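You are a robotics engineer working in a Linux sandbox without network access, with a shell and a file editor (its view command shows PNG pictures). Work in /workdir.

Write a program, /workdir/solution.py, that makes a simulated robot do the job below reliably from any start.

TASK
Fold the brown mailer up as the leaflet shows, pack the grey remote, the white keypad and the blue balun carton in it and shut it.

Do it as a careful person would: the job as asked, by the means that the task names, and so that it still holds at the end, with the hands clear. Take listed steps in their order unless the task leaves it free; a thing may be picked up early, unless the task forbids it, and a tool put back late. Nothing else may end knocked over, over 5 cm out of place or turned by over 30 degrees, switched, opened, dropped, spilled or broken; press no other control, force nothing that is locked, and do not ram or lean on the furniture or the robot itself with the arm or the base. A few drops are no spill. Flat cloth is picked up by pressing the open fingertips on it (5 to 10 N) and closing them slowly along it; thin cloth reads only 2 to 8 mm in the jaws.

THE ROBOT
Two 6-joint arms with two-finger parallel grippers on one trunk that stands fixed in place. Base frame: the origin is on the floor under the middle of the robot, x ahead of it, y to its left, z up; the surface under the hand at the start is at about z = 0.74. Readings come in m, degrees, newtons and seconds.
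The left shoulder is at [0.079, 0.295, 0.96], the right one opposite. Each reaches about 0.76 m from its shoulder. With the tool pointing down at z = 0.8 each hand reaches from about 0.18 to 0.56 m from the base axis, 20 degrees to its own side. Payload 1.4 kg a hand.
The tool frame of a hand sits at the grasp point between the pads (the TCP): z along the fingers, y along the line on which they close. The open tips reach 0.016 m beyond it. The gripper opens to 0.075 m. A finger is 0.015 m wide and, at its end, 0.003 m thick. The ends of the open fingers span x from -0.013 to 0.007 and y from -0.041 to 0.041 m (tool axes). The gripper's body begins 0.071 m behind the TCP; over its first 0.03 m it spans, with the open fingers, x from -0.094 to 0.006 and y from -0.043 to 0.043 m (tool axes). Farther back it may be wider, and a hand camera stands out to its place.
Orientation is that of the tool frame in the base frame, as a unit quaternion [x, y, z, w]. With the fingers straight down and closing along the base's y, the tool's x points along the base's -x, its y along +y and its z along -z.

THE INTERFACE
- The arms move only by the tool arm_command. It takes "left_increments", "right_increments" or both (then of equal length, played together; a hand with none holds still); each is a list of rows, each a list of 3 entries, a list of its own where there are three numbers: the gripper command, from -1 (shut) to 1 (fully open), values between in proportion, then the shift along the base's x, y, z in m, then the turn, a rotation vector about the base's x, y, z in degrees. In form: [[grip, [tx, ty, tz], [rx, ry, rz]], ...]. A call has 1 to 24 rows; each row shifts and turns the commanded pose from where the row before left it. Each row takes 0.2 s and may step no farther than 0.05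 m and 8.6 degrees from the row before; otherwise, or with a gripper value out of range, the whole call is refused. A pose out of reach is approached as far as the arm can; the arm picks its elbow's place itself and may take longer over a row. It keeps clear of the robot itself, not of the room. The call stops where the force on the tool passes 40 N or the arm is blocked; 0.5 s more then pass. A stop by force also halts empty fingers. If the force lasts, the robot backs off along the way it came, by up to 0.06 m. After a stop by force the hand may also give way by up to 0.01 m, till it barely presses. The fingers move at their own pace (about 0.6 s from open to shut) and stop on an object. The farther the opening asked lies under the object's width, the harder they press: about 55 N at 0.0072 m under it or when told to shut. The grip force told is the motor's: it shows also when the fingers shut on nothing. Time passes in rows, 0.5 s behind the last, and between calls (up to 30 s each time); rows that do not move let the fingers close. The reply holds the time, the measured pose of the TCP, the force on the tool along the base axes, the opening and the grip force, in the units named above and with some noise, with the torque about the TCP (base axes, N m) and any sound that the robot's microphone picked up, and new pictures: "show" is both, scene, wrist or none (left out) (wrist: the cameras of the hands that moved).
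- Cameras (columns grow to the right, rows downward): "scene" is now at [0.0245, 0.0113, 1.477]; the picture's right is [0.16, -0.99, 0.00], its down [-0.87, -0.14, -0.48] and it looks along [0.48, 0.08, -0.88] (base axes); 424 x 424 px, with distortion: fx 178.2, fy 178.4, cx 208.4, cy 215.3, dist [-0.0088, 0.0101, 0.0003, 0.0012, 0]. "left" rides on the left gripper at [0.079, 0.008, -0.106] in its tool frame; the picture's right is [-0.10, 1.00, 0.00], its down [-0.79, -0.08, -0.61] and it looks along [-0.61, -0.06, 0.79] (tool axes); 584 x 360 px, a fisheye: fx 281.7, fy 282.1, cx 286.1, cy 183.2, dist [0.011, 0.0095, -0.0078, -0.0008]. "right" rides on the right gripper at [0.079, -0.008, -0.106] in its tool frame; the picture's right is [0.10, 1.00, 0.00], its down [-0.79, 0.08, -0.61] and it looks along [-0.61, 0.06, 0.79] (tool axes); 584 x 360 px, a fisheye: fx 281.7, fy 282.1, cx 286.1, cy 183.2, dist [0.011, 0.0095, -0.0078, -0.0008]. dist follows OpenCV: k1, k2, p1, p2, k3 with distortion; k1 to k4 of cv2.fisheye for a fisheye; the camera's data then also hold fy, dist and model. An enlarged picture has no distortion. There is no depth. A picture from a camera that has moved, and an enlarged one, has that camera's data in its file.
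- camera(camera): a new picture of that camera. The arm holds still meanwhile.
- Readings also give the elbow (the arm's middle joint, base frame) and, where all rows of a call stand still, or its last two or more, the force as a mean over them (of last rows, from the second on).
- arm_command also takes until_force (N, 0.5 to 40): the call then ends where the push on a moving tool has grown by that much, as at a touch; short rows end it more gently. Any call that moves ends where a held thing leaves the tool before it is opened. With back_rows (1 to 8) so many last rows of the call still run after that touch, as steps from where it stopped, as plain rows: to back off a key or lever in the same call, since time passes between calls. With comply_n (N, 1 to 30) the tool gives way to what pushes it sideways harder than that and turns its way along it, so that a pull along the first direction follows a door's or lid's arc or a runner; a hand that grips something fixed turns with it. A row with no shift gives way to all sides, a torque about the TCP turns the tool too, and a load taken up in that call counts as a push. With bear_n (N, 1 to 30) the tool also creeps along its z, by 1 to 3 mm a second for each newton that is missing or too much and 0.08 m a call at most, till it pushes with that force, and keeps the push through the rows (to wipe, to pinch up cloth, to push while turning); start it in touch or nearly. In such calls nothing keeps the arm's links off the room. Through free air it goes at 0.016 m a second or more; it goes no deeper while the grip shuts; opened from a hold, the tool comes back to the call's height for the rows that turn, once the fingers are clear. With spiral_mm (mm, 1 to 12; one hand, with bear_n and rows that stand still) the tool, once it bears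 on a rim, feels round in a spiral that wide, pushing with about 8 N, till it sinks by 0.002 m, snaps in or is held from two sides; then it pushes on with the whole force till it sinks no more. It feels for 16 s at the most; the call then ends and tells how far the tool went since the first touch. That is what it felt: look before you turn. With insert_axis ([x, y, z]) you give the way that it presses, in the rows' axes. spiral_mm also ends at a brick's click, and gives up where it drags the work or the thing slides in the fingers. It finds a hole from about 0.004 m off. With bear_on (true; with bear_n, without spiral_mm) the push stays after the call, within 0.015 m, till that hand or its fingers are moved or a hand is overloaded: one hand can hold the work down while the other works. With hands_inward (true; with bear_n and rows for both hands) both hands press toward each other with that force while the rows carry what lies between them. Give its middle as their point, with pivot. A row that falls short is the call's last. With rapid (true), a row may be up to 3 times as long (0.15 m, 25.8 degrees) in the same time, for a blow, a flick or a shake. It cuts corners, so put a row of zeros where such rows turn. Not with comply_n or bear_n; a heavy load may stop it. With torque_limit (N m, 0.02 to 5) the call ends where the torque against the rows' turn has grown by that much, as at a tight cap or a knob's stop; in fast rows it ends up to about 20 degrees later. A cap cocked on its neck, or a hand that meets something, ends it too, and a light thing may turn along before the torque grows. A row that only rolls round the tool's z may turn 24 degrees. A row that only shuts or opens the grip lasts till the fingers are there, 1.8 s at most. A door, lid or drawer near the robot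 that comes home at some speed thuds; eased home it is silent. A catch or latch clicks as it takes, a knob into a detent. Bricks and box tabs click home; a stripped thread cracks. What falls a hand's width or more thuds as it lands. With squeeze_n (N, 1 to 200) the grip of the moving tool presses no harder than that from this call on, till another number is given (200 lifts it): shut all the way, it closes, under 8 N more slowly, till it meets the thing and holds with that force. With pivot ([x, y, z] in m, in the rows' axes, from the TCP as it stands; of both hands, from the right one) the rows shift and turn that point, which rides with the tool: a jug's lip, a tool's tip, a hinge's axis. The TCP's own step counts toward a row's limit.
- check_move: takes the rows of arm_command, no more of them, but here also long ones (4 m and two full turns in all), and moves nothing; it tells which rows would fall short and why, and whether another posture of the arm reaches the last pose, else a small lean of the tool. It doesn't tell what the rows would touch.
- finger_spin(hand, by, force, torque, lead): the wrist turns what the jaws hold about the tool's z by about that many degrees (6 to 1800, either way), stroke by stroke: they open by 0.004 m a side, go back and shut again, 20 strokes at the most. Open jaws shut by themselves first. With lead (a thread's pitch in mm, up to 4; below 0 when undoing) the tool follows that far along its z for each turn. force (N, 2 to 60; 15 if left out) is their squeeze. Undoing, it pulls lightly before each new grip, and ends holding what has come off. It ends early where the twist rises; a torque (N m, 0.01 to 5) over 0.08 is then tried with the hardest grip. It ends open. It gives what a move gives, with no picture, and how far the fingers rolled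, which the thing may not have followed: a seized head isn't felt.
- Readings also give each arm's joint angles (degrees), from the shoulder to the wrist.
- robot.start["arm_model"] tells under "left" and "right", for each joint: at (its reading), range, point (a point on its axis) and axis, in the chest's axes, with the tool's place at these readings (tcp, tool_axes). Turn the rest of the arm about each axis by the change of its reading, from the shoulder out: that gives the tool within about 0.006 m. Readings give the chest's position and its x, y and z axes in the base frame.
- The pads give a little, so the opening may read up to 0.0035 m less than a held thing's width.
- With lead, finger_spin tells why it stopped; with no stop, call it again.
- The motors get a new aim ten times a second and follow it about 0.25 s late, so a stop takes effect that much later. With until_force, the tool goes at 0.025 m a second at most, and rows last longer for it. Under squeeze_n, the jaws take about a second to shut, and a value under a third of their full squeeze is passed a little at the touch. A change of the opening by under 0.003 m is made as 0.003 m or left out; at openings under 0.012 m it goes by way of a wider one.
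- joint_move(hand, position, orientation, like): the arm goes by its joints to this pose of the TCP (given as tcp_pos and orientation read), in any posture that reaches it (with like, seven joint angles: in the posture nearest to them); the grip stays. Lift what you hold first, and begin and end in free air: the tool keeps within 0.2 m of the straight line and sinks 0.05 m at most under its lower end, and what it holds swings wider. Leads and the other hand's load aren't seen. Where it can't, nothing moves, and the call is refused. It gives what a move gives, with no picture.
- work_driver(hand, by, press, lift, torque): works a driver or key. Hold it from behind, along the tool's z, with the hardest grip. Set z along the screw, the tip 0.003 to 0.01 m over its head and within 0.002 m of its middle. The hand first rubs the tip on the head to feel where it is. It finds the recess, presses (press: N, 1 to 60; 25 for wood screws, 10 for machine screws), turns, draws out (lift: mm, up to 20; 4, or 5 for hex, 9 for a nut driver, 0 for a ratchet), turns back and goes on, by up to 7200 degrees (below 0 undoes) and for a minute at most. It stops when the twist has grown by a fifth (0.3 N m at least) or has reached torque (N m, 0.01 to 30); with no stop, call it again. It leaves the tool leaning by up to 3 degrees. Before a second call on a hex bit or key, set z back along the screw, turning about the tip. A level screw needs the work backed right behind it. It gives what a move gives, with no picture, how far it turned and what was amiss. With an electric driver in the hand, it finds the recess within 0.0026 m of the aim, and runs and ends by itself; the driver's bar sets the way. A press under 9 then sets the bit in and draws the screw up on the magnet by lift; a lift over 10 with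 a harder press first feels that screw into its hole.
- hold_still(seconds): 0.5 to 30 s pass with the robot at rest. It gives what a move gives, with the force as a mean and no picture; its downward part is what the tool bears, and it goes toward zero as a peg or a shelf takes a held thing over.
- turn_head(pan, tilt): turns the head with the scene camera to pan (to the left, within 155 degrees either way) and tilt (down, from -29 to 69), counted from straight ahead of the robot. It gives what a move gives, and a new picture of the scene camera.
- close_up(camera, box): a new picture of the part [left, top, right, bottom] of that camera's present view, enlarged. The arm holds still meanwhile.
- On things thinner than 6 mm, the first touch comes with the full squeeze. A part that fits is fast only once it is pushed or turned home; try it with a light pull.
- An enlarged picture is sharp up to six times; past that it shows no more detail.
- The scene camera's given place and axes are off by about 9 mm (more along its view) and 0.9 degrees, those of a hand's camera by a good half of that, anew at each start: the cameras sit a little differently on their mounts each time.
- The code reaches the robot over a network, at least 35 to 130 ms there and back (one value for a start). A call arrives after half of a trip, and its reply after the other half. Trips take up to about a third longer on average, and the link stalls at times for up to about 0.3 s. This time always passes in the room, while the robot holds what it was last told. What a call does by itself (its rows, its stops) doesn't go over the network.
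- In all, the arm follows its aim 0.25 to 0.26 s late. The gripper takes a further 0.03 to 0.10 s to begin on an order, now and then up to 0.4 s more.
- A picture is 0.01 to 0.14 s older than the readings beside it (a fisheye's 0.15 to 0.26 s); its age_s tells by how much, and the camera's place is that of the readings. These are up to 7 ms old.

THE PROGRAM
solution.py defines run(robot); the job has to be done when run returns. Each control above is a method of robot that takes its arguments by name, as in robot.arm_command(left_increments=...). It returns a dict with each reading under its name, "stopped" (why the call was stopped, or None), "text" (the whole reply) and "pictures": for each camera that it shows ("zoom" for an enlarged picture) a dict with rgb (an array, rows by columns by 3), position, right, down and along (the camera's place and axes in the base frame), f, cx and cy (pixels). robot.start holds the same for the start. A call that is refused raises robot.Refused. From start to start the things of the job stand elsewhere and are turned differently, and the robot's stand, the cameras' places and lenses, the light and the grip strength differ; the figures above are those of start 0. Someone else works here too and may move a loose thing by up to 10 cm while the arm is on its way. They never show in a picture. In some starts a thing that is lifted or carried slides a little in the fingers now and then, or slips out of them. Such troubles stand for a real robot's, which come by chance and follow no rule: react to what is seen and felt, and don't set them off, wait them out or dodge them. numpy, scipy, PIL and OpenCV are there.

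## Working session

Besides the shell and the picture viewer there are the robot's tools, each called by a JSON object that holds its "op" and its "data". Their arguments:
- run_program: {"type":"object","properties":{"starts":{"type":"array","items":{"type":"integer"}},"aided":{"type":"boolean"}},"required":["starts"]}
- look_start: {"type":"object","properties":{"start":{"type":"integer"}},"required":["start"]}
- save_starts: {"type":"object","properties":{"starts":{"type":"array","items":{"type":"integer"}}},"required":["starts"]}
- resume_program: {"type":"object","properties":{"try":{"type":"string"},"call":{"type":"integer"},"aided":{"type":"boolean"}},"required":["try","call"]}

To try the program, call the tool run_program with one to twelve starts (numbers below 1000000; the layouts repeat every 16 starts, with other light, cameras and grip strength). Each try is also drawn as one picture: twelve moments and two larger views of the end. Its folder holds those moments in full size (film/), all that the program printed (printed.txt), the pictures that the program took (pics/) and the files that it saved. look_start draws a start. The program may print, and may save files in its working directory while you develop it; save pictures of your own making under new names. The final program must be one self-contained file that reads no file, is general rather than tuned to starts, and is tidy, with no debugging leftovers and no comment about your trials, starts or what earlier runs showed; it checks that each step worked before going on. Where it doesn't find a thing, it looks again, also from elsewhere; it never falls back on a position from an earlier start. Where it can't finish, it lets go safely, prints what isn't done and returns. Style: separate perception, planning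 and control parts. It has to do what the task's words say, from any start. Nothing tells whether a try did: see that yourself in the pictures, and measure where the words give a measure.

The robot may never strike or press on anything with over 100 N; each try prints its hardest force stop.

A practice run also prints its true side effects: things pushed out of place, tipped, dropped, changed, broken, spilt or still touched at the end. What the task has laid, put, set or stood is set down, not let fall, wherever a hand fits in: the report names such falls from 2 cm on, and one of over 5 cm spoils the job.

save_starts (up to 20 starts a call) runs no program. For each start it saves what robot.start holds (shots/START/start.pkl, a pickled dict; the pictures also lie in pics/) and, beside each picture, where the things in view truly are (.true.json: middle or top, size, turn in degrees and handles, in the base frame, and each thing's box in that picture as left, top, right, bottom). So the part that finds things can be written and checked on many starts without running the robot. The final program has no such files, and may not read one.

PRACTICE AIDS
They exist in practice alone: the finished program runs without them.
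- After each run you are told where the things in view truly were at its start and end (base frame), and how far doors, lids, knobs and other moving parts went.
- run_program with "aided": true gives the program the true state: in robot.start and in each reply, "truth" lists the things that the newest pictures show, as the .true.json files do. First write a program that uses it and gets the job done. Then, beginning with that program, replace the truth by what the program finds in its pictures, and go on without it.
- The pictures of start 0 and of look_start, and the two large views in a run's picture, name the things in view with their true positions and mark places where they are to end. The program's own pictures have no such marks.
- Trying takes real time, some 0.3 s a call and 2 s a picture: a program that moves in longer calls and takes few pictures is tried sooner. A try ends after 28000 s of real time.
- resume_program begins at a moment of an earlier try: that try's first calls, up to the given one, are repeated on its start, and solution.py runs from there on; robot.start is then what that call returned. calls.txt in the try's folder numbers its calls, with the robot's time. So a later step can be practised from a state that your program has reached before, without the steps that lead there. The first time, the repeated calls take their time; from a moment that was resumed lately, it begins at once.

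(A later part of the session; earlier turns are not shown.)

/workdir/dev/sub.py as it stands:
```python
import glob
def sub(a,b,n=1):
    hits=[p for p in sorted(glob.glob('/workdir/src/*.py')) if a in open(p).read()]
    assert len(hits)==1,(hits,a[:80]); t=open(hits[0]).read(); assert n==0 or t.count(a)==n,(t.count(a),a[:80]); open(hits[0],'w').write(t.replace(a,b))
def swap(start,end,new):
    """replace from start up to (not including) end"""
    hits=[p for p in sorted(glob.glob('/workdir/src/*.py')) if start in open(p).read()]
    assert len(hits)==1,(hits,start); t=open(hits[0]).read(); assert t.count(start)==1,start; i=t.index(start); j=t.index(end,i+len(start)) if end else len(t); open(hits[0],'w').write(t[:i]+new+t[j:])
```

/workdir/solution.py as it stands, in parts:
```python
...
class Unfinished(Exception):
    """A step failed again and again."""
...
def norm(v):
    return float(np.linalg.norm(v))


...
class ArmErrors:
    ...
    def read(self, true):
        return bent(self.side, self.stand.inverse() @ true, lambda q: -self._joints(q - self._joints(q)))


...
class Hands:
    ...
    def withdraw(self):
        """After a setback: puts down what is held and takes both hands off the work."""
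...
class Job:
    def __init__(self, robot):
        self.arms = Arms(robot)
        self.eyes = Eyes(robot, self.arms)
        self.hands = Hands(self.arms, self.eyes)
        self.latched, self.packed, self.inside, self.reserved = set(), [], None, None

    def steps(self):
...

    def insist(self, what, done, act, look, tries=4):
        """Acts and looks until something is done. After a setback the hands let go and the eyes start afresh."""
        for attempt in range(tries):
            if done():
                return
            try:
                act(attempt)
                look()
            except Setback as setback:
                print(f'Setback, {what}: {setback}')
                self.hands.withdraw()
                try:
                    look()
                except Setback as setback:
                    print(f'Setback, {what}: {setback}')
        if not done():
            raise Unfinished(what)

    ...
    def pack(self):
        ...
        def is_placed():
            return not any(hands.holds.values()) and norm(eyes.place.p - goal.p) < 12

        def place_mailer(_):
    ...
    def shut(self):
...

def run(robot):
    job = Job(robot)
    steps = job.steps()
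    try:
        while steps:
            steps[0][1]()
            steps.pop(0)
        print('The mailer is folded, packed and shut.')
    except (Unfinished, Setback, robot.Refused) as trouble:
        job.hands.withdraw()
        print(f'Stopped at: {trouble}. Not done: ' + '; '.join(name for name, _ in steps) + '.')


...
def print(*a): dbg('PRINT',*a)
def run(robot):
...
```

```bash
cd /workdir; cat > /tmp/e.py <<'EOF'
exec(open('/workdir/dev/sub.py').read())
sub("""            return not any(hands.holds.values()) and norm(eyes.place.p - goal.p) < 12
""","""            return self.inside is not None and not any(hands.holds.values()) and norm(eyes.place.p - goal.p) < 12
""")
swap("def run(robot):",None,'''def run(robot):
    job = Job(robot)
    try:
        job.work()
        print('The mailer is folded, packed and shut.')
    except Exception as trouble:
        print(f'Stopped ({type(trouble).__name__}: {trouble}). Not done: ' + '; '.join(job.left_to_do()) + '.')
        job.hands.withdraw()
''')
sub("""        self.latched, self.packed, self.inside, self.reserved = set(), [], None, None
""","""        self.steps_done, self.latched, self.packed, self.inside, self.reserved = 0, set(), [], None, None
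""")
sub("""    def insist(self, what, done, act, look, tries=4):
""",'''    def left_to_do(self):
        return [name for name, _ in self.steps()[self.steps_done:]]

    def work(self):
        """Does the steps in their order. One that a setback cuts short is taken up again where it stands."""
        for _ in range(4):
            try:
                for _, step in self.steps()[self.steps_done:]:
                    step()
                    self.steps_done += 1
                return
            except Setback as setback:
                print(f'Setback: {setback}')
                self.hands.withdraw()
        raise Unfinished('too many setbacks')

    def insist(self, what, done, act, look, tries=4):
''')
EOF
python3 /tmp/e.py; python3 dev/unused.py; cat src/*.py > solution.py; python3 -m py_compile solution.py; wc solution.py; grep -n "#" solution.py | grep -v "# -----" | cut -c1-150; cp solution.py final_v1.py
```

```text
unused def run
  2408  13660 117695 solution.py
25:# Geometry. Lengths are millimetres and angles degrees throughout.
115:# The arms
256:# The mailer. Its frame lies on the table under the middle of its floor: x to the right, y toward the lid.
257:# Every panel is given where it lies in the flat blank; a fold is 0 when flat and 90 when the mailer is shut.
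331:# The items, in the order of packing, with their length and width
343:# Perception: pictures and edges
445:# Perception: the mailer's edges as a camera sees them
529:# Perception: calibration of the hands and cameras on the flat blank
584:# Perception: the table from above
741:# Perception: the place and the folds of the mailer
837:# Perception: what is known of the scene
1002:# Planning: ways through free air
1103:# Planning: moving the blank and the items about the table
1286:# Planning: the hands' poses at the mailer. They are given for the right hand; the left one's are their mirror images.
1287:# A force (N) is what the finger is to press with: the soft arm is aimed that much beyond the card.
1466:# Control
1657:    # The flat blank
1689:    # The items
1793:    # Holding the mailer
1839:    # Folding. Card springs back, so each crease is bent well past its angle and kept there for a while.
2039:# The job
```

{"op": "run_program", "data": {"starts": [1008,1009,1011,1012,1014,1015,1018,1021]}}

```text
start 1008: the program ran to its end; ended at 1236 s after 707 calls; force stops 0; side effects: none; picture: runs/128_start1008/film.png
truly, at the start (base frame, m): brown mailer middle [0.393, 0.149, 0.741], turned -92.0 degrees; grey remote middle [0.303, 0.374, 0.748], turned -168.0 degrees; brown mailer inside top [0.397, 0.148, 0.743], turned -92.0 degrees; white keypad middle [0.37, -0.263, 0.748], turned -90.0 degrees; blue balun carton middle [0.577, -0.225, 0.748], turned 12.0 degrees; brown mailer left front ear middle [0.308, 0.271, 0.741], turned to -0.0 degrees (shut 90.0, open 0.0); brown mailer right inner wall middle [0.387, -0.056, 0.741], turned to 0.0 degrees (shut 90.0, open 0.0); brown mailer front wall middle [0.304, 0.151, 0.741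], turned to 0.0 degrees (shut 90.0, open 0.0); brown mailer right wall top middle [0.388, -0.02, 0.741], turned to 0.0 degrees (shut 90.0, open 0.0); brown mailer left outer wall middle [0.397, 0.28, 0.741], turned to -0.0 degrees (shut 90.0, open 0.0); brown mailer right front ear middle [0.301, 0.031, 0.741], turned to -0.0 degrees (shut 90.0, open 0.0); brown mailer right outer wall middle [0.389, 0.017, 0.741], turned to -0.0 degrees (shut 90.0, open 0.0); brown mailer left wall top middle [0.399, 0.317, 0.741], turned to 0.0 degrees (shut 90.0, open 0.0); brown mailer left inner wall middle [0.4, 0.354, 0.741], turned to 0.0 degrees (shut 90.0, open 0.0); brown mailer left back ear middle [0.486, 0.266, 0.741], turned to 0.0 degrees (shut 90.0, open 0.0); brown mailer back wall middle [0.483, 0.146, 0.741], turned to -0.0 degrees (shut 90.0, open 0.0)
truly, at the end (base frame, m): brown mailer middle [0.391, -0.027, 0.741], turned -103.0 degrees; brown mailer right wall top middle [0.369, -0.12, 0.808], turned to 91.0 degrees (shut 90.0, open 0.0); brown mailer right outer wall middle [0.368, -0.123, 0.775], turned to 89.6 degrees (shut 90.0, open 0.0); brown mailer right front ear middle [0.338, -0.113, 0.774], turned to 89.5 degrees (shut 90.0, open 0.0); brown mailer right inner wall middle [0.37, -0.116, 0.775], turned to 88.4 degrees (shut 90.0, open 0.0); brown mailer right lid wing middle [0.373, -0.109, 0.782], turned to 98.9 degrees (shut 90.0, open 0.0); brown mailer left wall top middle [0.413, 0.065, 0.809], turned to 87.8 degrees (shut 90.0, open 0.0); brown mailer left front ear middle [0.382, 0.072, 0.774], turned to 89.5 degrees (shut 90.0, open 0.0); brown mailer left outer wall middle [0.414, 0.068, 0.775], turned to 89.6 degrees (shut 90.0,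 open 0.0); brown mailer left inner wall middle [0.412, 0.062, 0.776], turned to 91.6 degrees (shut 90.0, open 0.0); brown mailer left lid wing middle [0.412, 0.056, 0.781], turned to 93.0 degrees (shut 90.0, open 0.0); emitter middle [0.438, -0.58, 0.763], turned -90.0 degrees; ribbed block middle [0.438, -0.58, 0.748], turned -90.0 degrees; brown mailer lid middle [0.391, -0.027, 0.806], turned to 91.4 degrees (shut 90.0, open 0.0); brown mailer front wall middle [0.336, -0.014, 0.775], turned to 89.4 degrees (shut 90.0, open 0.0); brown mailer tuck flap middle [0.339, -0.015, 0.774], turned to 88.2 degrees (shut 90.0, open 0.0)
truly, parts that move: brown mailer left front ear turns from 90 (shut) to 0 (open) degrees: -0 at the start, -1 to 148.6 on the way, 89.5 at the end; brown mailer right inner wall turns from 90 (shut) to 0 (open) degrees: 0 at the start, 0 to 101.7 on the way, 88.4 at the end; brown mailer front wall turns from 90 (shut) to 0 (open) degrees: 0 at the start, 0 to 134.3 on the way, 89.4 at the end; brown mailer right wall top turns from 90 (shut) to 0 (open) degrees: 0 at the start, -1 to 99.6 on the way, 91 at the end; brown mailer left outer wall turns from 90 (shut) to 0 (open) degrees: -0 at the start, -0.1 to 90.4 on the way, 89.6 at the end; brown mailer right front ear turns from 90 (shut) to 0 (open) degrees: -0 at the start, -1 to 158.7 on the way, 89.5 at the end; brown mailer right outer wall turns from 90 (shut) to 0 (open) degrees: -0 at the start, -0 to 90.4 on the way, 89.6 at the end; brown mailer left wall top turns from 90 (shut) to 0 (open) degrees: 0 at the start, -0.1 to 94.3 on the way, 87.8 at the end
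Setback, the keypad out of the way: stopped in row 2 (right hand): the held thing left the tool; the commanded pose is now the measured one
The mailer is folded, packed and shut.

start 1009: the program ran to its end; ended at 1086 s after 611 calls; force stops 0; side effects: none; picture: runs/128_start1009/film.png
truly, at the start (base frame, m): brown mailer middle [0.361, -0.109, 0.741], turned -80.0 degrees; grey remote middle [0.474, 0.228, 0.748], turned -175.0 degrees; brown mailer inside top [0.365, -0.108, 0.743], turned -80.0 degrees; white keypad middle [0.28, -0.478, 0.748], turned -37.0 degrees; blue balun carton middle [0.466, -0.414, 0.748], turned 144.0 degrees; brown mailer left front ear middle [0.254, -0.006, 0.741], turned to -0.0 degrees (shut 90.0, open 0.0); brown mailer left outer wall middle [0.339, 0.021, 0.741], turned to -0.0 degrees (shut 90.0, open 0.0); brown mailer left wall top middle [0.333, 0.057, 0.741], turned to 0.0 degrees (shut 90.0, open 0.0); brown mailer left inner wall middle [0.327, 0.093, 0.741], turned to 0.0 degrees (shut 90.0, open 0.0); brown mailer right front ear middle [0.294, -0.242, 0.741], turned to -0.0 degrees (shut 90.0, open 0.0); brown mailer front wall middle [0.273, -0.124, 0.741], turned to 0.0 degrees (shut 90.0, open 0.0); brown mailer left back ear middle [0.429, 0.024, 0.741], turned to 0.0 degrees (shut 90.0, open 0.0); brown mailer right wall top middle [0.39, -0.276, 0.741], turned to 0.0 degrees (shut 90.0, open 0.0); brown mailer right outer wall middle [0.384, -0.239, 0.741], turned to -0.0 degrees (shut 90.0, open 0.0); brown mailer right inner wall middle [0.396, -0.311, 0.741], turned to 0.0 degrees (shut 90.0, open 0.0); brown mailer back wall middle [0.45, -0.094, 0.741], turned to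 -0.0 degrees (shut 90.0, open 0.0)
truly, at the end (base frame, m): brown mailer middle [0.397, -0.015, 0.741], turned -108.0 degrees; brown mailer right wall top middle [0.368, -0.105, 0.809], turned to 88.8 degrees (shut 90.0, open 0.0); brown mailer right outer wall middle [0.367, -0.108, 0.775], turned to 89.6 degrees (shut 90.0, open 0.0); brown mailer right inner wall middle [0.369, -0.101, 0.776], turned to 90.6 degrees (shut 90.0, open 0.0); brown mailer right front ear middle [0.338, -0.095, 0.774], turned to 89.5 degrees (shut 90.0, open 0.0); brown mailer right lid wing middle [0.372, -0.096, 0.782], turned to 93.8 degrees (shut 90.0, open 0.0); brown mailer left front ear middle [0.396, 0.086, 0.774], turned to 89.5 degrees (shut 90.0, open 0.0); brown mailer left wall top middle [0.426, 0.076, 0.809], turned to 88.1 degrees (shut 90.0, open 0.0); brown mailer left outer wall middle [0.427, 0.079, 0.775], turned to 89.6 degrees (shut 90.0, open 0.0); brown mailer left inner wall middle [0.425, 0.072, 0.776], turned to 91.3 degrees (shut 90.0, open 0.0); brown mailer left lid wing middle [0.425, 0.067, 0.782], turned to 92.5 degrees (shut 90.0, open 0.0); brown mailer lid middle [0.397, -0.015, 0.806], turned to 91.2 degrees (shut 90.0, open 0.0); brown mailer front wall middle [0.343, 0.003, 0.775], turned to 89.4 degrees (shut 90.0, open 0.0); brown mailer tuck flap middle [0.346, 0.002, 0.774], turned to 88.4 degrees (shut 90.0, open 0.0); brown mailer back wall middle [0.45, -0.032, 0.775], turned to 91.0 degrees (shut 90.0, open 0.0); leaflet middle [0.703, -0.463, 0.873], turned -88.0 degrees
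truly, parts that move: brown mailer left front ear turns from 90 (shut) to 0 (open) degrees: -0 at the start, -0.8 to 157.6 on the way, 89.5 at the end; brown mailer left outer wall turns from 90 (shut) to 0 (open) degrees: -0 at the start, -0 to 90.5 on the way, 89.6 at the end; brown mailer left wall top turns from 90 (shut) to 0 (open) degrees: 0 at the start, 0 to 95.4 on the way, 88.1 at the end; brown mailer left inner wall turns from 90 (shut) to 0 (open) degrees: 0 at the start, 0 to 109.3 on the way, 91.3 at the end; brown mailer right front ear turns from 90 (shut) to 0 (open) degrees: -0 at the start, -0.8 to 156.2 on the way, 89.5 at the end; brown mailer front wall turns from 90 (shut) to 0 (open) degrees: 0 at the start, 0 to 133.8 on the way, 89.4 at the end; brown mailer left back ear turns from 90 (shut) to 0 (open) degrees: 0 at the start, -16.9 to 147.7 on the way, 89.5 at the end; brown mailer right wall top turns from 90 (shut) to 0 (open) degrees: 0 at the start, -0.9 to 99.3 on the way, 88.8 at the end
The mailer is folded, packed and shut.

start 1011: the program ran to its end; ended at 1118 s after 624 calls; force stops 1, the hardest at 40 N; side effects: none; picture: runs/128_start1011/film.png
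truly, at the start (base frame, m): brown mailer middle [0.476, -0.051, 0.741], turned 18.0 degrees; grey remote middle [0.395, 0.393, 0.748], turned -116.0 degrees; brown mailer inside top [0.475, -0.047, 0.743], turned 18.0 degrees; white keypad middle [0.499, -0.242, 0.748], turned -148.0 degrees; blue balun carton middle [0.383, -0.35, 0.748], turned -160.0 degrees; brown mailer left lid wing middle [0.316, 0.086, 0.741], turned to 0.0 degrees (shut 90.0, open 0.0); brown mailer left back ear middle [0.335, -0.003, 0.741], turned to 0.0 degrees (shut 90.0, open 0.0); brown mailer left front ear middle [0.389, -0.172, 0.741], turned to -0.0 degrees (shut 90.0, open 0.0); brown mailer lid middle [0.423, 0.119, 0.741], turned to -0.0 degrees (shut 90.0, open 0.0); brown mailer back wall middle [0.449, 0.035, 0.741], turned to -0.0 degrees (shut 90.0, open 0.0); brown mailer tuck flap middle [0.397, 0.2, 0.741], turned to -0.0 degrees (shut 90.0, open 0.0); brown mailer left wall top middle [0.315, -0.102, 0.741], turned to 0.0 degrees (shut 90.0, open 0.0); brown mailer left inner wall middle [0.281, -0.113, 0.741], turned to 0.0 degrees (shut 90.0, open 0.0); brown mailer left outer wall middle [0.351, -0.091, 0.741], turned to -0.0 degrees (shut 90.0, open 0.0); brown mailer front wall middle [0.504, -0.136, 0.741], turned to 0.0 degrees (shut 90.0, open 0.0); brown mailer right lid wing middle [0.529, 0.153, 0.741], turned to 0.0 degrees (shut 90.0, open 0.0)
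truly, at the end (base frame, m): brown mailer middle [0.384, -0.017, 0.741], turned -105.0 degrees; brown mailer right wall top middle [0.359, -0.108, 0.809], turned to 89.0 degrees (shut 90.0, open 0.0); brown mailer right outer wall middle [0.358, -0.112, 0.775], turned to 89.6 degrees (shut 90.0, open 0.0); brown mailer right front ear middle [0.328, -0.1, 0.774], turned to 89.5 degrees (shut 90.0, open 0.0); brown mailer right inner wall middle [0.36, -0.105, 0.776], turned to 90.4 degrees (shut 90.0, open 0.0); brown mailer right lid wing middle [0.363, -0.1, 0.782], turned to 91.6 degrees (shut 90.0, open 0.0); brown mailer left front ear middle [0.379, 0.083, 0.774], turned to 89.5 degrees (shut 90.0, open 0.0); brown mailer left wall top middle [0.41, 0.075, 0.809], turned to 88.5 degrees (shut 90.0, open 0.0); brown mailer left outer wall middle [0.41, 0.078, 0.775], turned to 89.6 degrees (shut 90.0, open 0.0); brown mailer left inner wall middle [0.409, 0.071, 0.776], turned to 90.9 degrees (shut 90.0, open 0.0); brown mailer left lid wing middle [0.409, 0.067, 0.782], turned to 89.7 degrees (shut 90.0, open 0.0); brown mailer lid middle [0.385, -0.017, 0.806], turned to 91.2 degrees (shut 90.0, open 0.0); brown mailer back wall middle [0.438, -0.032, 0.775], turned to 90.9 degrees (shut 90.0, open 0.0); brown mailer tuck flap middle [0.332, -0.002, 0.774], turned to 88.4 degrees (shut 90.0, open 0.0); brown mailer front wall middle [0.329, -0.002, 0.775], turned to 89.4 degrees (shut 90.0, open 0.0); emitter middle [0.438, -0.63, 0.763], turned -90.0 degrees
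truly, parts that move: brown mailer left lid wing turns from 90 (shut) to 0 (open) degrees: 0 at the start, -0.1 to 157.1 on the way, 89.7 at the end; brown mailer left back ear turns from 90 (shut) to 0 (open) degrees: 0 at the start, -17.2 to 147.9 on the way, 89.5 at the end; brown mailer left front ear turns from 90 (shut) to 0 (open) degrees: -0 at the start, -0.1 to 155.6 on the way, 89.5 at the end; brown mailer lid turns from 90 (shut) to 0 (open) degrees: -0 at the start, -7.1 to 91.5 on the way, 91.2 at the end; brown mailer back wall turns from 90 (shut) to 0 (open) degrees: -0 at the start, -0.1 to 92.4 on the way, 90.9 at the end; brown mailer tuck flap turns from 90 (shut) to 0 (open) degrees: -0 at the start, -0 to 130.7 on the way, 88.4 at the end; brown mailer left wall top turns from 90 (shut) to 0 (open) degrees: 0 at the start, 0 to 95.2 on the way, 88.5 at the end; brown mailer left inner wall turns from 90 (shut) to 0 (open) degrees: 0 at the start, -0.1 to 110.4 on the way, 90.9 at the end
Setback, the right wall locked: stopped in row 4 (right hand): the force on the tool passed its limit at 40 N (the readings are from after the stop); the commanded pose is now the measured one
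The mailer is folded, packed and shut.

start 1012: the program ran to its end; ended at 1104 s after 627 calls; force stops 0; side effects: none; picture: runs/128_start1012/film.png
truly, at the start (base frame, m): brown mailer middle [0.292, 0.028, 0.741], turned -104.0 degrees; grey remote middle [0.452, 0.37, 0.748], turned 15.0 degrees; brown mailer inside top [0.296, 0.027, 0.743], turned -104.0 degrees; white keypad middle [0.344, -0.412, 0.748], turned -164.0 degrees; blue balun carton middle [0.361, -0.259, 0.748], turned -52.0 degrees; brown mailer left outer wall middle [0.324, 0.156, 0.741], turned to -0.0 degrees (shut 90.0, open 0.0); brown mailer right back ear middle [0.348, -0.111, 0.741], turned to 0.0 degrees (shut 90.0, open 0.0); brown mailer left wall top middle [0.333, 0.191, 0.741], turned to 0.0 degrees (shut 90.0, open 0.0); brown mailer left front ear middle [0.235, 0.166, 0.741], turned to -0.0 degrees (shut 90.0, open 0.0); brown mailer left back ear middle [0.407, 0.122, 0.741], turned to 0.0 degrees (shut 90.0, open 0.0); brown mailer right lid wing middle [0.437, -0.125, 0.741], turned to 0.0 degrees (shut 90.0, open 0.0); brown mailer left inner wall middle [0.342, 0.226, 0.741], turned to 0.0 degrees (shut 90.0, open 0.0); brown mailer right wall top middle [0.25, -0.136, 0.741], turned to 0.0 degrees (shut 90.0, open 0.0); brown mailer right inner wall middle [0.241, -0.171, 0.741], turned to 0.0 degrees (shut 90.0, open 0.0); brown mailer right outer wall middle [0.259, -0.1, 0.741], turned to -0.0 degrees (shut 90.0, open 0.0); brown mailer front wall middle [0.205, 0.049, 0.741], turned to 0.0 degrees (shut 90.0, open 0.0)
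truly, at the end (base frame, m): brown mailer middle [0.397, -0.015, 0.741], turned -106.0 degrees; brown mailer right wall top middle [0.371, -0.106, 0.808], turned to 90.4 degrees (shut 90.0, open 0.0); brown mailer right outer wall middle [0.37, -0.109, 0.775], turned to 89.6 degrees (shut 90.0, open 0.0); brown mailer right front ear middle [0.341, -0.098, 0.774], turned to 89.5 degrees (shut 90.0, open 0.0); brown mailer right inner wall middle [0.372, -0.103, 0.775], turned to 89.0 degrees (shut 90.0, open 0.0); brown mailer right lid wing middle [0.375, -0.097, 0.781], turned to 93.8 degrees (shut 90.0, open 0.0); brown mailer left front ear middle [0.392, 0.086, 0.774], turned to 89.5 degrees (shut 90.0, open 0.0); brown mailer left wall top middle [0.422, 0.077, 0.809], turned to 89.1 degrees (shut 90.0, open 0.0); brown mailer left outer wall middle [0.423, 0.08, 0.775], turned to 89.6 degrees (shut 90.0, open 0.0); brown mailer left inner wall middle [0.421, 0.073, 0.776], turned to 90.3 degrees (shut 90.0, open 0.0); brown mailer left lid wing middle [0.422, 0.069, 0.781], turned to 89.6 degrees (shut 90.0, open 0.0); brown mailer lid middle [0.397, -0.015, 0.806], turned to 91.3 degrees (shut 90.0, open 0.0); emitter middle [0.388, -0.63, 0.763], turned -90.0 degrees; ribbed block middle [0.388, -0.63, 0.748], turned -90.0 degrees; brown mailer back wall middle [0.451, -0.03, 0.775], turned to 91.0 degrees (shut 90.0, open 0.0); brown mailer tuck flap middle [0.345, 0.0, 0.774], turned to 88.3 degrees (shut 90.0, open 0.0)
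truly, parts that move: brown mailer left outer wall turns from 90 (shut) to 0 (open) degrees: -0 at the start, -0 to 90.4 on the way, 89.6 at the end; brown mailer right back ear turns from 90 (shut) to 0 (open) degrees: 0 at the start, -13.9 to 149.1 on the way, 89.5 at the end; brown mailer left wall top turns from 90 (shut) to 0 (open) degrees: 0 at the start, -0.2 to 91.5 on the way, 89.1 at the end; brown mailer left front ear turns from 90 (shut) to 0 (open) degrees: -0 at the start, -0.1 to 152.7 on the way, 89.5 at the end; brown mailer left back ear turns from 90 (shut) to 0 (open) degrees: 0 at the start, -13.9 to 147.7 on the way, 89.5 at the end; brown mailer right lid wing turns from 90 (shut) to 0 (open) degrees: 0 at the start, 0 to 159.6 on the way, 93.8 at the end; brown mailer left inner wall turns from 90 (shut) to 0 (open) degrees: 0 at the start, 0 to 101.5 on the way, 90.3 at the end; brown mailer right wall top turns from 90 (shut) to 0 (open) degrees: 0 at the start, -0.8 to 99.4 on the way, 90.4 at the end
The mailer is folded, packed and shut.

start 1014: the program ran to its end; ended at 1213 s after 672 calls; force stops 1, the hardest at 40 N; side effects: none; picture: runs/128_start1014/film.png
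truly, at the start (base frame, m): brown mailer middle [0.486, 0.005, 0.741], turned 62.0 degrees; grey remote middle [0.34, 0.325, 0.748], turned 15.0 degrees; brown mailer inside top [0.482, 0.007, 0.743], turned 62.0 degrees; white keypad middle [0.478, -0.392, 0.748], turned 78.0 degrees; blue balun carton middle [0.274, -0.084, 0.748], turned -14.0 degrees; brown mailer lid middle [0.328, 0.088, 0.741], turned to -0.0 degrees (shut 90.0, open 0.0); brown mailer tuck flap middle [0.253, 0.127, 0.741], turned to -0.0 degrees (shut 90.0, open 0.0); brown mailer left back ear middle [0.352, -0.06, 0.741], turned to 0.0 degrees (shut 90.0, open 0.0); brown mailer right lid wing middle [0.38, 0.187, 0.741], turned to 0.0 degrees (shut 90.0, open 0.0); brown mailer left inner wall middle [0.391, -0.177, 0.741], turned to 0.0 degrees (shut 90.0, open 0.0); brown mailer left wall top middle [0.407, -0.145, 0.741], turned to 0.0 degrees (shut 90.0, open 0.0); brown mailer back wall middle [0.406, 0.047, 0.741], turned to -0.0 degrees (shut 90.0, open 0.0); brown mailer left outer wall middle [0.425, -0.112, 0.741], turned to -0.0 degrees (shut 90.0, open 0.0); brown mailer left lid wing middle [0.276, -0.011, 0.741], turned to 0.0 degrees (shut 90.0, open 0.0); brown mailer right back ear middle [0.463, 0.152, 0.741], turned to 0.0 degrees (shut 90.0, open 0.0); brown mailer left front ear middle [0.509, -0.143, 0.741], turned to -0.0 degrees (shut 90.0, open 0.0)
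truly, at the end (base frame, m): brown mailer middle [0.401, -0.02, 0.741], turned -103.0 degrees; brown mailer right wall top middle [0.379, -0.112, 0.809], turned to 89.0 degrees (shut 90.0, open 0.0); brown mailer right outer wall middle [0.379, -0.115, 0.775], turned to 89.6 degrees (shut 90.0, open 0.0); brown mailer right front ear middle [0.349, -0.105, 0.774], turned to 89.5 degrees (shut 90.0, open 0.0); brown mailer right inner wall middle [0.38, -0.108, 0.776], turned to 90.3 degrees (shut 90.0, open 0.0); brown mailer right lid wing middle [0.383, -0.105, 0.781], turned to 89.7 degrees (shut 90.0, open 0.0); brown mailer left wall top middle [0.423, 0.073, 0.809], turned to 89.8 degrees (shut 90.0, open 0.0); brown mailer left front ear middle [0.392, 0.08, 0.774], turned to 89.5 degrees (shut 90.0, open 0.0); brown mailer left outer wall middle [0.424, 0.076, 0.775], turned to 89.6 degrees (shut 90.0, open 0.0); brown mailer left inner wall middle [0.422, 0.069, 0.776], turned to 89.6 degrees (shut 90.0, open 0.0); brown mailer left lid wing middle [0.423, 0.064, 0.782], turned to 91.0 degrees (shut 90.0, open 0.0); brown mailer lid middle [0.402, -0.02, 0.806], turned to 91.3 degrees (shut 90.0, open 0.0); brown mailer tuck flap middle [0.349, -0.007, 0.774], turned to 88.3 degrees (shut 90.0, open 0.0); brown mailer front wall middle [0.346, -0.006, 0.775], turned to 89.4 degrees (shut 90.0, open 0.0); emitter middle [0.438, -0.63, 0.763], turned -90.0 degrees; brown mailer back wall middle [0.456, -0.032, 0.775], turned to 90.9 degrees (shut 90.0, open 0.0)
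truly, parts that move: brown mailer lid turns from 90 (shut) to 0 (open) degrees: -0 at the start, -1.8 to 91.5 on the way, 91.3 at the end; brown mailer tuck flap turns from 90 (shut) to 0 (open) degrees: -0 at the start, -0 to 129.9 on the way, 88.3 at the end; brown mailer left back ear turns from 90 (shut) to 0 (open) degrees: 0 at the start, -17.4 to 148.8 on the way, 89.5 at the end; brown mailer right lid wing turns from 90 (shut) to 0 (open) degrees: 0 at the start, -0.1 to 152.8 on the way, 89.7 at the end; brown mailer left inner wall turns from 90 (shut) to 0 (open) degrees: 0 at the start, 0 to 109.4 on the way, 89.6 at the end; brown mailer left wall top turns from 90 (shut) to 0 (open) degrees: 0 at the start, 0 to 98.6 on the way, 89.8 at the end; brown mailer back wall turns from 90 (shut) to 0 (open) degrees: -0 at the start, -0.1 to 92.4 on the way, 90.9 at the end; brown mailer left outer wall turns from 90 (shut) to 0 (open) degrees: -0 at the start, -0 to 90.5 on the way, 89.6 at the end
The mailer is folded, packed and shut.

start 1015: the program ran to its end; ended at 1041 s after 591 calls; force stops 0; side effects: none; picture: runs/128_start1015/film.png
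truly, at the start (base frame, m): brown mailer middle [0.397, -0.035, 0.741], turned -78.0 degrees; grey remote middle [0.336, 0.267, 0.748], turned 94.0 degrees; brown mailer inside top [0.401, -0.035, 0.743], turned -78.0 degrees; white keypad middle [0.355, -0.294, 0.748], turned -115.0 degrees; blue balun carton middle [0.345, -0.478, 0.748], turned -129.0 degrees; brown mailer left front ear middle [0.285, 0.063, 0.741], turned to -0.0 degrees (shut 90.0, open 0.0); brown mailer right front ear middle [0.335, -0.172, 0.741], turned to -0.0 degrees (shut 90.0, open 0.0); brown mailer left outer wall middle [0.369, 0.094, 0.741], turned to -0.0 degrees (shut 90.0, open 0.0); brown mailer front wall middle [0.309, -0.054, 0.741], turned to 0.0 degrees (shut 90.0, open 0.0); brown mailer left wall top middle [0.361, 0.13, 0.741], turned to 0.0 degrees (shut 90.0, open 0.0); brown mailer right inner wall middle [0.44, -0.236, 0.741], turned to 0.0 degrees (shut 90.0, open 0.0); brown mailer right wall top middle [0.432, -0.201, 0.741], turned to 0.0 degrees (shut 90.0, open 0.0); brown mailer left inner wall middle [0.354, 0.165, 0.741], turned to 0.0 degrees (shut 90.0, open 0.0); brown mailer right outer wall middle [0.425, -0.164, 0.741], turned to -0.0 degrees (shut 90.0, open 0.0); brown mailer left back ear middle [0.458, 0.101, 0.741], turned to 0.0 degrees (shut 90.0, open 0.0); brown mailer back wall middle [0.485, -0.016, 0.741], turned to -0.0 degrees (shut 90.0, open 0.0)
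truly, at the end (base frame, m): brown mailer middle [0.391, -0.013, 0.741], turned -102.0 degrees; brown mailer right wall top middle [0.371, -0.106, 0.809], turned to 89.8 degrees (shut 90.0, open 0.0); brown mailer right outer wall middle [0.37, -0.109, 0.775], turned to 89.6 degrees (shut 90.0, open 0.0); brown mailer right front ear middle [0.34, -0.099, 0.774], turned to 89.5 degrees (shut 90.0, open 0.0); brown mailer right inner wall middle [0.371, -0.102, 0.776], turned to 89.5 degrees (shut 90.0, open 0.0); brown mailer right lid wing middle [0.374, -0.095, 0.783], turned to 96.5 degrees (shut 90.0, open 0.0); brown mailer left wall top middle [0.411, 0.08, 0.809], turned to 88.3 degrees (shut 90.0, open 0.0); brown mailer left front ear middle [0.38, 0.087, 0.774], turned to 89.5 degrees (shut 90.0, open 0.0); brown mailer left outer wall middle [0.412, 0.084, 0.775], turned to 89.6 degrees (shut 90.0, open 0.0); brown mailer left inner wall middle [0.41, 0.077, 0.776], turned to 91.1 degrees (shut 90.0, open 0.0); brown mailer left lid wing middle [0.41, 0.07, 0.783], turned to 95.9 degrees (shut 90.0, open 0.0); brown mailer lid middle [0.391, -0.013, 0.807], turned to 90.3 degrees (shut 90.0, open 0.0); brown mailer tuck flap middle [0.338, -0.001, 0.776], turned to 89.4 degrees (shut 90.0, open 0.0); brown mailer front wall middle [0.335, -0.001, 0.775], turned to 89.4 degrees (shut 90.0, open 0.0); brown mailer back wall middle [0.445, -0.025, 0.775], turned to 90.9 degrees (shut 90.0, open 0.0); leaflet middle [0.714, -0.39, 0.873], turned -84.0 degrees
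truly, parts that move: brown mailer left front ear turns from 90 (shut) to 0 (open) degrees: -0 at the start, -1.4 to 149.8 on the way, 89.5 at the end; brown mailer right front ear turns from 90 (shut) to 0 (open) degrees: -0 at the start, -1.4 to 151.2 on the way, 89.5 at the end; brown mailer left outer wall turns from 90 (shut) to 0 (open) degrees: -0 at the start, -0 to 90.4 on the way, 89.6 at the end; brown mailer front wall turns from 90 (shut) to 0 (open) degrees: 0 at the start, 0 to 135.2 on the way, 89.4 at the end; brown mailer left wall top turns from 90 (shut) to 0 (open) degrees: 0 at the start, -0.1 to 95.6 on the way, 88.3 at the end; brown mailer right inner wall turns from 90 (shut) to 0 (open) degrees: 0 at the start, 0 to 107.5 on the way, 89.5 at the end; brown mailer right wall top turns from 90 (shut) to 0 (open) degrees: 0 at the start, -1.3 to 99.5 on the way, 89.8 at the end; brown mailer left inner wall turns from 90 (shut) to 0 (open) degrees: 0 at the start, -0.1 to 109.7 on the way, 91.1 at the end
The mailer is folded, packed and shut.

start 1018: the program ran to its end; ended at 1183 s after 676 calls; force stops 0; side effects: none; picture: runs/128_start1018/film.png
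truly, at the start (base frame, m): brown mailer middle [0.315, -0.104, 0.741], turned -94.0 degrees; grey remote middle [0.359, 0.242, 0.748], turned 15.0 degrees; brown mailer inside top [0.319, -0.104, 0.743], turned -94.0 degrees; white keypad middle [0.281, -0.383, 0.748], turned 90.0 degrees; blue balun carton middle [0.497, -0.367, 0.748], turned -113.0 degrees; brown mailer left front ear middle [0.233, 0.021, 0.741], turned to -0.0 degrees (shut 90.0, open 0.0); brown mailer left outer wall middle [0.323, 0.028, 0.741], turned to -0.0 degrees (shut 90.0, open 0.0); brown mailer left wall top middle [0.325, 0.065, 0.741], turned to 0.0 degrees (shut 90.0, open 0.0); brown mailer right inner wall middle [0.302, -0.309, 0.741], turned to 0.0 degrees (shut 90.0, open 0.0); brown mailer left inner wall middle [0.327, 0.101, 0.741], turned to 0.0 degrees (shut 90.0, open 0.0); brown mailer right wall top middle [0.304, -0.272, 0.741], turned to 0.0 degrees (shut 90.0, open 0.0); brown mailer right outer wall middle [0.307, -0.236, 0.741], turned to -0.0 degrees (shut 90.0, open 0.0); brown mailer front wall middle [0.225, -0.098, 0.741], turned to 0.0 degrees (shut 90.0, open 0.0); brown mailer right back ear middle [0.396, -0.229, 0.741], turned to 0.0 degrees (shut 90.0, open 0.0); brown mailer left back ear middle [0.41, 0.011, 0.741], turned to 0.0 degrees (shut 90.0, open 0.0); brown mailer right front ear middle [0.219, -0.218, 0.741], turned to -0.0 degrees (shut 90.0, open 0.0)
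truly, at the end (base frame, m): brown mailer middle [0.489, -0.013, 0.741], turned -96.0 degrees; brown mailer right wall top middle [0.48, -0.108, 0.809], turned to 89.8 degrees (shut 90.0, open 0.0); brown mailer right front ear middle [0.448, -0.105, 0.774], turned to 89.5 degrees (shut 90.0, open 0.0); brown mailer right outer wall middle [0.479, -0.111, 0.775], turned to 89.6 degrees (shut 90.0, open 0.0); brown mailer right inner wall middle [0.48, -0.104, 0.776], turned to 89.5 degrees (shut 90.0, open 0.0); brown mailer right lid wing middle [0.482, -0.098, 0.782], turned to 95.1 degrees (shut 90.0, open 0.0); brown mailer left front ear middle [0.467, 0.085, 0.774], turned to 89.5 degrees (shut 90.0, open 0.0); brown mailer left wall top middle [0.499, 0.082, 0.809], turned to 88.9 degrees (shut 90.0, open 0.0); brown mailer left outer wall middle [0.499, 0.085, 0.775], turned to 89.6 degrees (shut 90.0, open 0.0); brown mailer left inner wall middle [0.498, 0.078, 0.776], turned to 90.5 degrees (shut 90.0, open 0.0); brown mailer left lid wing middle [0.499, 0.074, 0.782], turned to 89.1 degrees (shut 90.0, open 0.0); brown mailer front wall middle [0.433, -0.007, 0.775], turned to 89.4 degrees (shut 90.0, open 0.0); brown mailer tuck flap middle [0.436, -0.008, 0.774], turned to 88.3 degrees (shut 90.0, open 0.0); brown mailer lid middle [0.49, -0.013, 0.806], turned to 91.3 degrees (shut 90.0, open 0.0); brown mailer back wall middle [0.545, -0.019, 0.775], turned to 91.0 degrees (shut 90.0, open 0.0); leaflet middle [0.717, -0.447, 0.873], turned -93.0 degrees
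truly, parts that move: brown mailer left front ear turns from 90 (shut) to 0 (open) degrees: -0 at the start, -0 to 157.4 on the way, 89.5 at the end; brown mailer left outer wall turns from 90 (shut) to 0 (open) degrees: -0 at the start, -0 to 90.5 on the way, 89.6 at the end; brown mailer left wall top turns from 90 (shut) to 0 (open) degrees: 0 at the start, -0.1 to 92.4 on the way, 88.9 at the end; brown mailer right inner wall turns from 90 (shut) to 0 (open) degrees: 0 at the start, -0.3 to 108.3 on the way, 89.5 at the end; brown mailer left inner wall turns from 90 (shut) to 0 (open) degrees: 0 at the start, 0 to 106.9 on the way, 90.5 at the end; brown mailer right wall top turns from 90 (shut) to 0 (open) degrees: 0 at the start, -0.9 to 99.4 on the way, 89.8 at the end; brown mailer right outer wall turns from 90 (shut) to 0 (open) degrees: -0 at the start, -0 to 90.4 on the way, 89.6 at the end; brown mailer front wall turns from 90 (shut) to 0 (open) degrees: 0 at the start, 0 to 126.4 on the way, 89.4 at the end
The mailer is folded, packed and shut.

start 1021: the program ran to its end; ended at 1100 s after 603 calls; force stops 0; side effects: none; picture: runs/128_start1021/film.png
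truly, at the start (base frame, m): brown mailer middle [0.365, 0.071, 0.741], turned -107.0 degrees; grey remote middle [0.529, 0.445, 0.748], turned 85.0 degrees; brown mailer inside top [0.369, 0.069, 0.743], turned -107.0 degrees; white keypad middle [0.533, -0.254, 0.748], turned -65.0 degrees; blue balun carton middle [0.399, -0.394, 0.748], turned 171.0 degrees; brown mailer right inner wall middle [0.303, -0.125, 0.741], turned to 0.0 degrees (shut 90.0, open 0.0); brown mailer right wall top middle [0.314, -0.09, 0.741], turned to 0.0 degrees (shut 90.0, open 0.0); brown mailer right outer wall middle [0.325, -0.055, 0.741], turned to -0.0 degrees (shut 90.0, open 0.0); brown mailer right back ear middle [0.413, -0.071, 0.741], turned to 0.0 degrees (shut 90.0, open 0.0); brown mailer front wall middle [0.279, 0.098, 0.741], turned to 0.0 degrees (shut 90.0, open 0.0); brown mailer right lid wing middle [0.501, -0.09, 0.741], turned to 0.0 degrees (shut 90.0, open 0.0); brown mailer left front ear middle [0.316, 0.212, 0.741], turned to -0.0 degrees (shut 90.0, open 0.0); brown mailer right front ear middle [0.244, -0.017, 0.741], turned to -0.0 degrees (shut 90.0, open 0.0); brown mailer left outer wall middle [0.404, 0.197, 0.741], turned to -0.0 degrees (shut 90.0, open 0.0); brown mailer left wall top middle [0.415, 0.232, 0.741], turned to 0.0 degrees (shut 90.0, open 0.0); brown mailer back wall middle [0.451, 0.044, 0.741], turned to -0.0 degrees (shut 90.0, open 0.0)
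truly, at the end (base frame, m): brown mailer middle [0.376, -0.014, 0.741], turned -105.0 degrees; brown mailer right wall top middle [0.352, -0.106, 0.809], turned to 89.2 degrees (shut 90.0, open 0.0); brown mailer right outer wall middle [0.351, -0.109, 0.775], turned to 89.6 degrees (shut 90.0, open 0.0); brown mailer right front ear middle [0.322, -0.098, 0.774], turned to 89.5 degrees (shut 90.0, open 0.0); brown mailer right inner wall middle [0.353, -0.102, 0.776], turned to 90.2 degrees (shut 90.0, open 0.0); brown mailer right lid wing middle [0.356, -0.097, 0.782], turned to 92.9 degrees (shut 90.0, open 0.0); brown mailer left front ear middle [0.37, 0.086, 0.774], turned to 89.5 degrees (shut 90.0, open 0.0); brown mailer left wall top middle [0.4, 0.078, 0.809], turned to 89.7 degrees (shut 90.0, open 0.0); brown mailer left outer wall middle [0.401, 0.082, 0.775], turned to 89.6 degrees (shut 90.0, open 0.0); brown mailer left inner wall middle [0.399, 0.075, 0.776], turned to 89.7 degrees (shut 90.0, open 0.0); brown mailer left lid wing middle [0.399, 0.069, 0.782], turned to 92.5 degrees (shut 90.0, open 0.0); emitter middle [0.438, -0.58, 0.763], turned -90.0 degrees; ribbed block middle [0.438, -0.58, 0.748], turned -90.0 degrees; brown mailer lid middle [0.377, -0.014, 0.807], turned to 90.7 degrees (shut 90.0, open 0.0); brown mailer tuck flap middle [0.324, 0.0, 0.775], turned to 88.9 degrees (shut 90.0, open 0.0); brown mailer front wall middle [0.321, 0.001, 0.775], turned to 89.4 degrees (shut 90.0, open 0.0)
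truly, parts that move: brown mailer right inner wall turns from 90 (shut) to 0 (open) degrees: 0 at the start, 0 to 110.3 on the way, 90.2 at the end; brown mailer right wall top turns from 90 (shut) to 0 (open) degrees: 0 at the start, -1.9 to 99.3 on the way, 89.2 at the end; brown mailer right outer wall turns from 90 (shut) to 0 (open) degrees: -0 at the start, -0 to 90.4 on the way, 89.6 at the end; brown mailer right back ear turns from 90 (shut) to 0 (open) degrees: 0 at the start, -13.8 to 144.4 on the way, 89.5 at the end; brown mailer front wall turns from 90 (shut) to 0 (open) degrees: 0 at the start, 0 to 134.8 on the way, 89.4 at the end; brown mailer right lid wing turns from 90 (shut) to 0 (open) degrees: 0 at the start, 0 to 158 on the way, 92.9 at the end; brown mailer left front ear turns from 90 (shut) to 0 (open) degrees: -0 at the start, -1.1 to 154.2 on the way, 89.5 at the end; brown mailer right front ear turns from 90 (shut) to 0 (open) degrees: -0 at the start, -1.1 to 157.5 on the way, 89.5 at the end
The mailer is folded, packed and shut.
```

View /workdir/runs/128_start1018/film.png

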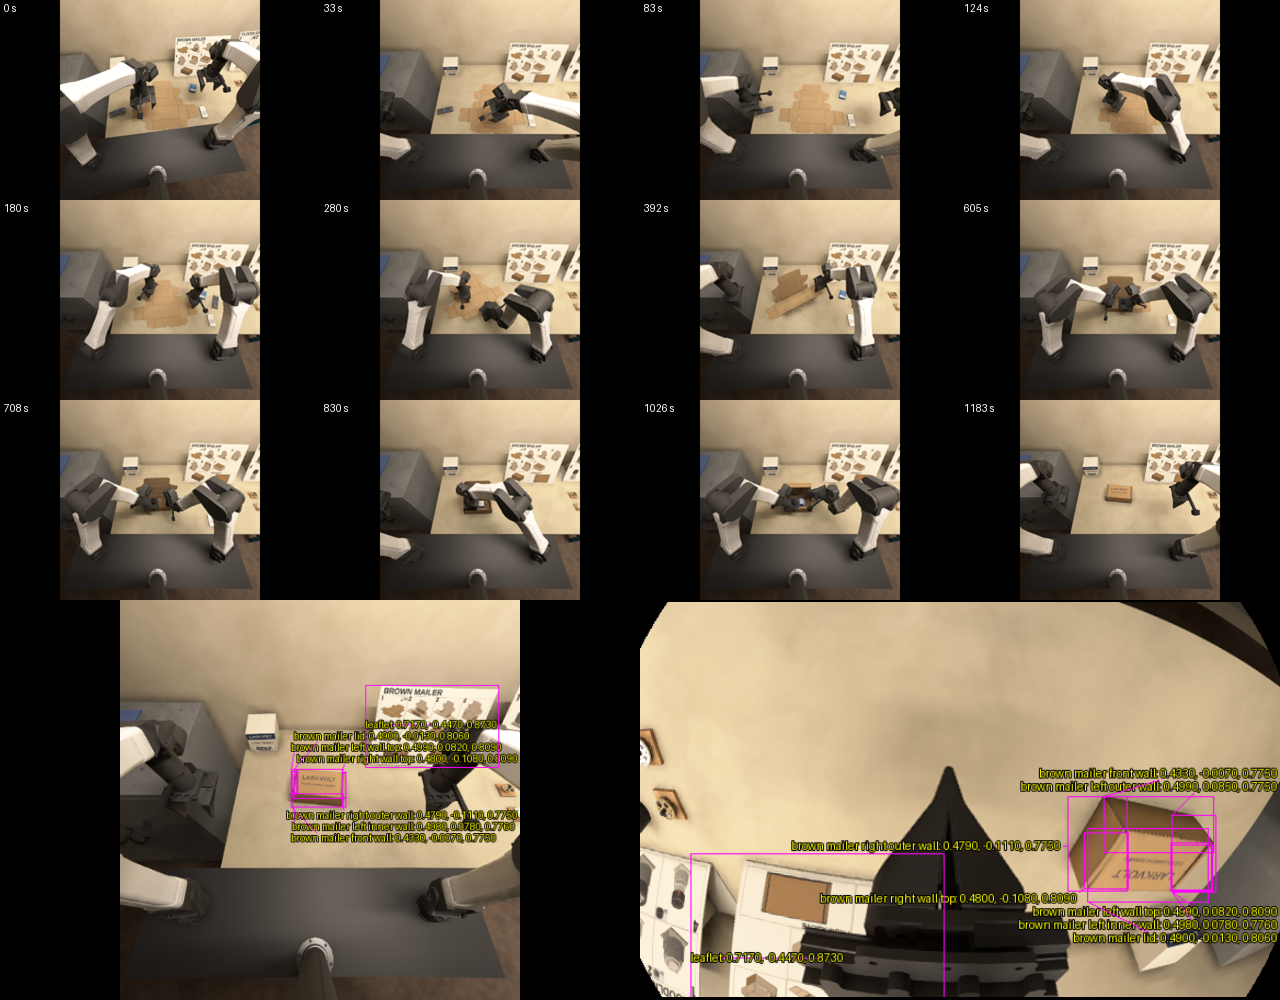

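```bash
cd /workdir; ls runs/128_start1018; ls runs/128_start1018/pics | tail -12 | tr '\n' ' '; tail -45 runs/128_start1018/calls.txt | cut -c1-120 | head -8
```

```text
calls.txt
film
film.png
pics
printed.txt
solution.py
701_zoom.json 701_zoom.png 703_left.json 703_left.png 724_zoom.json 724_zoom.png 726_left.json 726_left.png 732_zoom.json 732_zoom.png 734_left.json 734_left.png 632 1089.6 s arm_command
633 1090.6 s arm_command
634 1092.6 s arm_command
635 1097.4 s arm_command
636 1097.5 s close_up
637 1098.0 s close_up
638 1101.5 s hold_still
639 1101.5 s camera
```

```bash
cd /workdir; python3 - <<'EOF'
import cv2,numpy as np,glob
fs=sorted(glob.glob('runs/128_start1018/pics/*.png'))[-8:]
print([f.split('/')[-1] for f in fs])
ims=[cv2.resize(cv2.imread(f),None,fx=300/cv2.imread(f).shape[0],fy=300/cv2.imread(f).shape[0]) for f in fs]
rows=[np.hstack(ims[:4]),np.hstack(ims[4:])]; W=max(r.shape[1] for r in rows)
cv2.imwrite('pics/m.png',np.vstack([np.pad(r,((0,0),(0,W-r.shape[1]),(0,0))) for r in rows]))
EOF
tail -62 runs/128_start1018/calls.txt | awk '{printf "%s:%s:%s ",$1,$2,substr($4,1,4)}'
```

```text
['695_zoom.png', '697_left.png', '701_zoom.png', '703_left.png', '724_zoom.png', '726_left.png', '732_zoom.png', '734_left.png']
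615:1062.6:hold 616:1065.0:arm_ 617:1068.6:arm_ 618:1068.7:clos 619:1073.1:arm_ 620:1074.2:hold 621:1074.9:arm_ 622:1076.0:hold 623:1078.2:arm_ 624:1081.2:arm_ 625:1082.2:hold 626:1083.0:arm_ 627:1084.0:hold 628:1085.4:arm_ 629:1086.5:arm_ 630:1087.7:arm_ 631:1088.7:arm_ 632:1089.6:arm_ 633:1090.6:arm_ 634:1092.6:arm_ 635:1097.4:arm_ 636:1097.5:clos 637:1098.0:clos 638:1101.5:hold 639:1101.5:came 640:1107.7:arm_ 641:1110.9:arm_ 642:1112.0:arm_ 643:1112.0:clos 644:1114.1:hold 645:1114.1:came 646:1121.7:arm_ 647:1122.7:hold 648:1123.5:arm_ 649:1124.5:hold 650:1125.2:arm_ 651:1126.6:arm_ 652:1131.5:arm_ 653:1132.5:hold 654:1133.2:arm_ 655:1134.3:hold 656:1135.1:arm_ 657:1136.2:arm_ 658:1138.4:arm_ 659:1139.6:arm_ 660:1140.6:arm_ 661:1141.5:arm_ 662:1142.5:arm_ 663:1144.4:arm_ 664:1149.3:arm_ 665:1149.3:clos 666:1151.3:hold 667:1151.4:came 668:1157.6:arm_ 669:1168.1:hold 670:1170.1:arm_ 671:1173.3:arm_ 672:1174.0:arm_ 673:1174.1:clos 674:1176.1:hold 675:1176.2:came 676:1183.4:arm_ 
```

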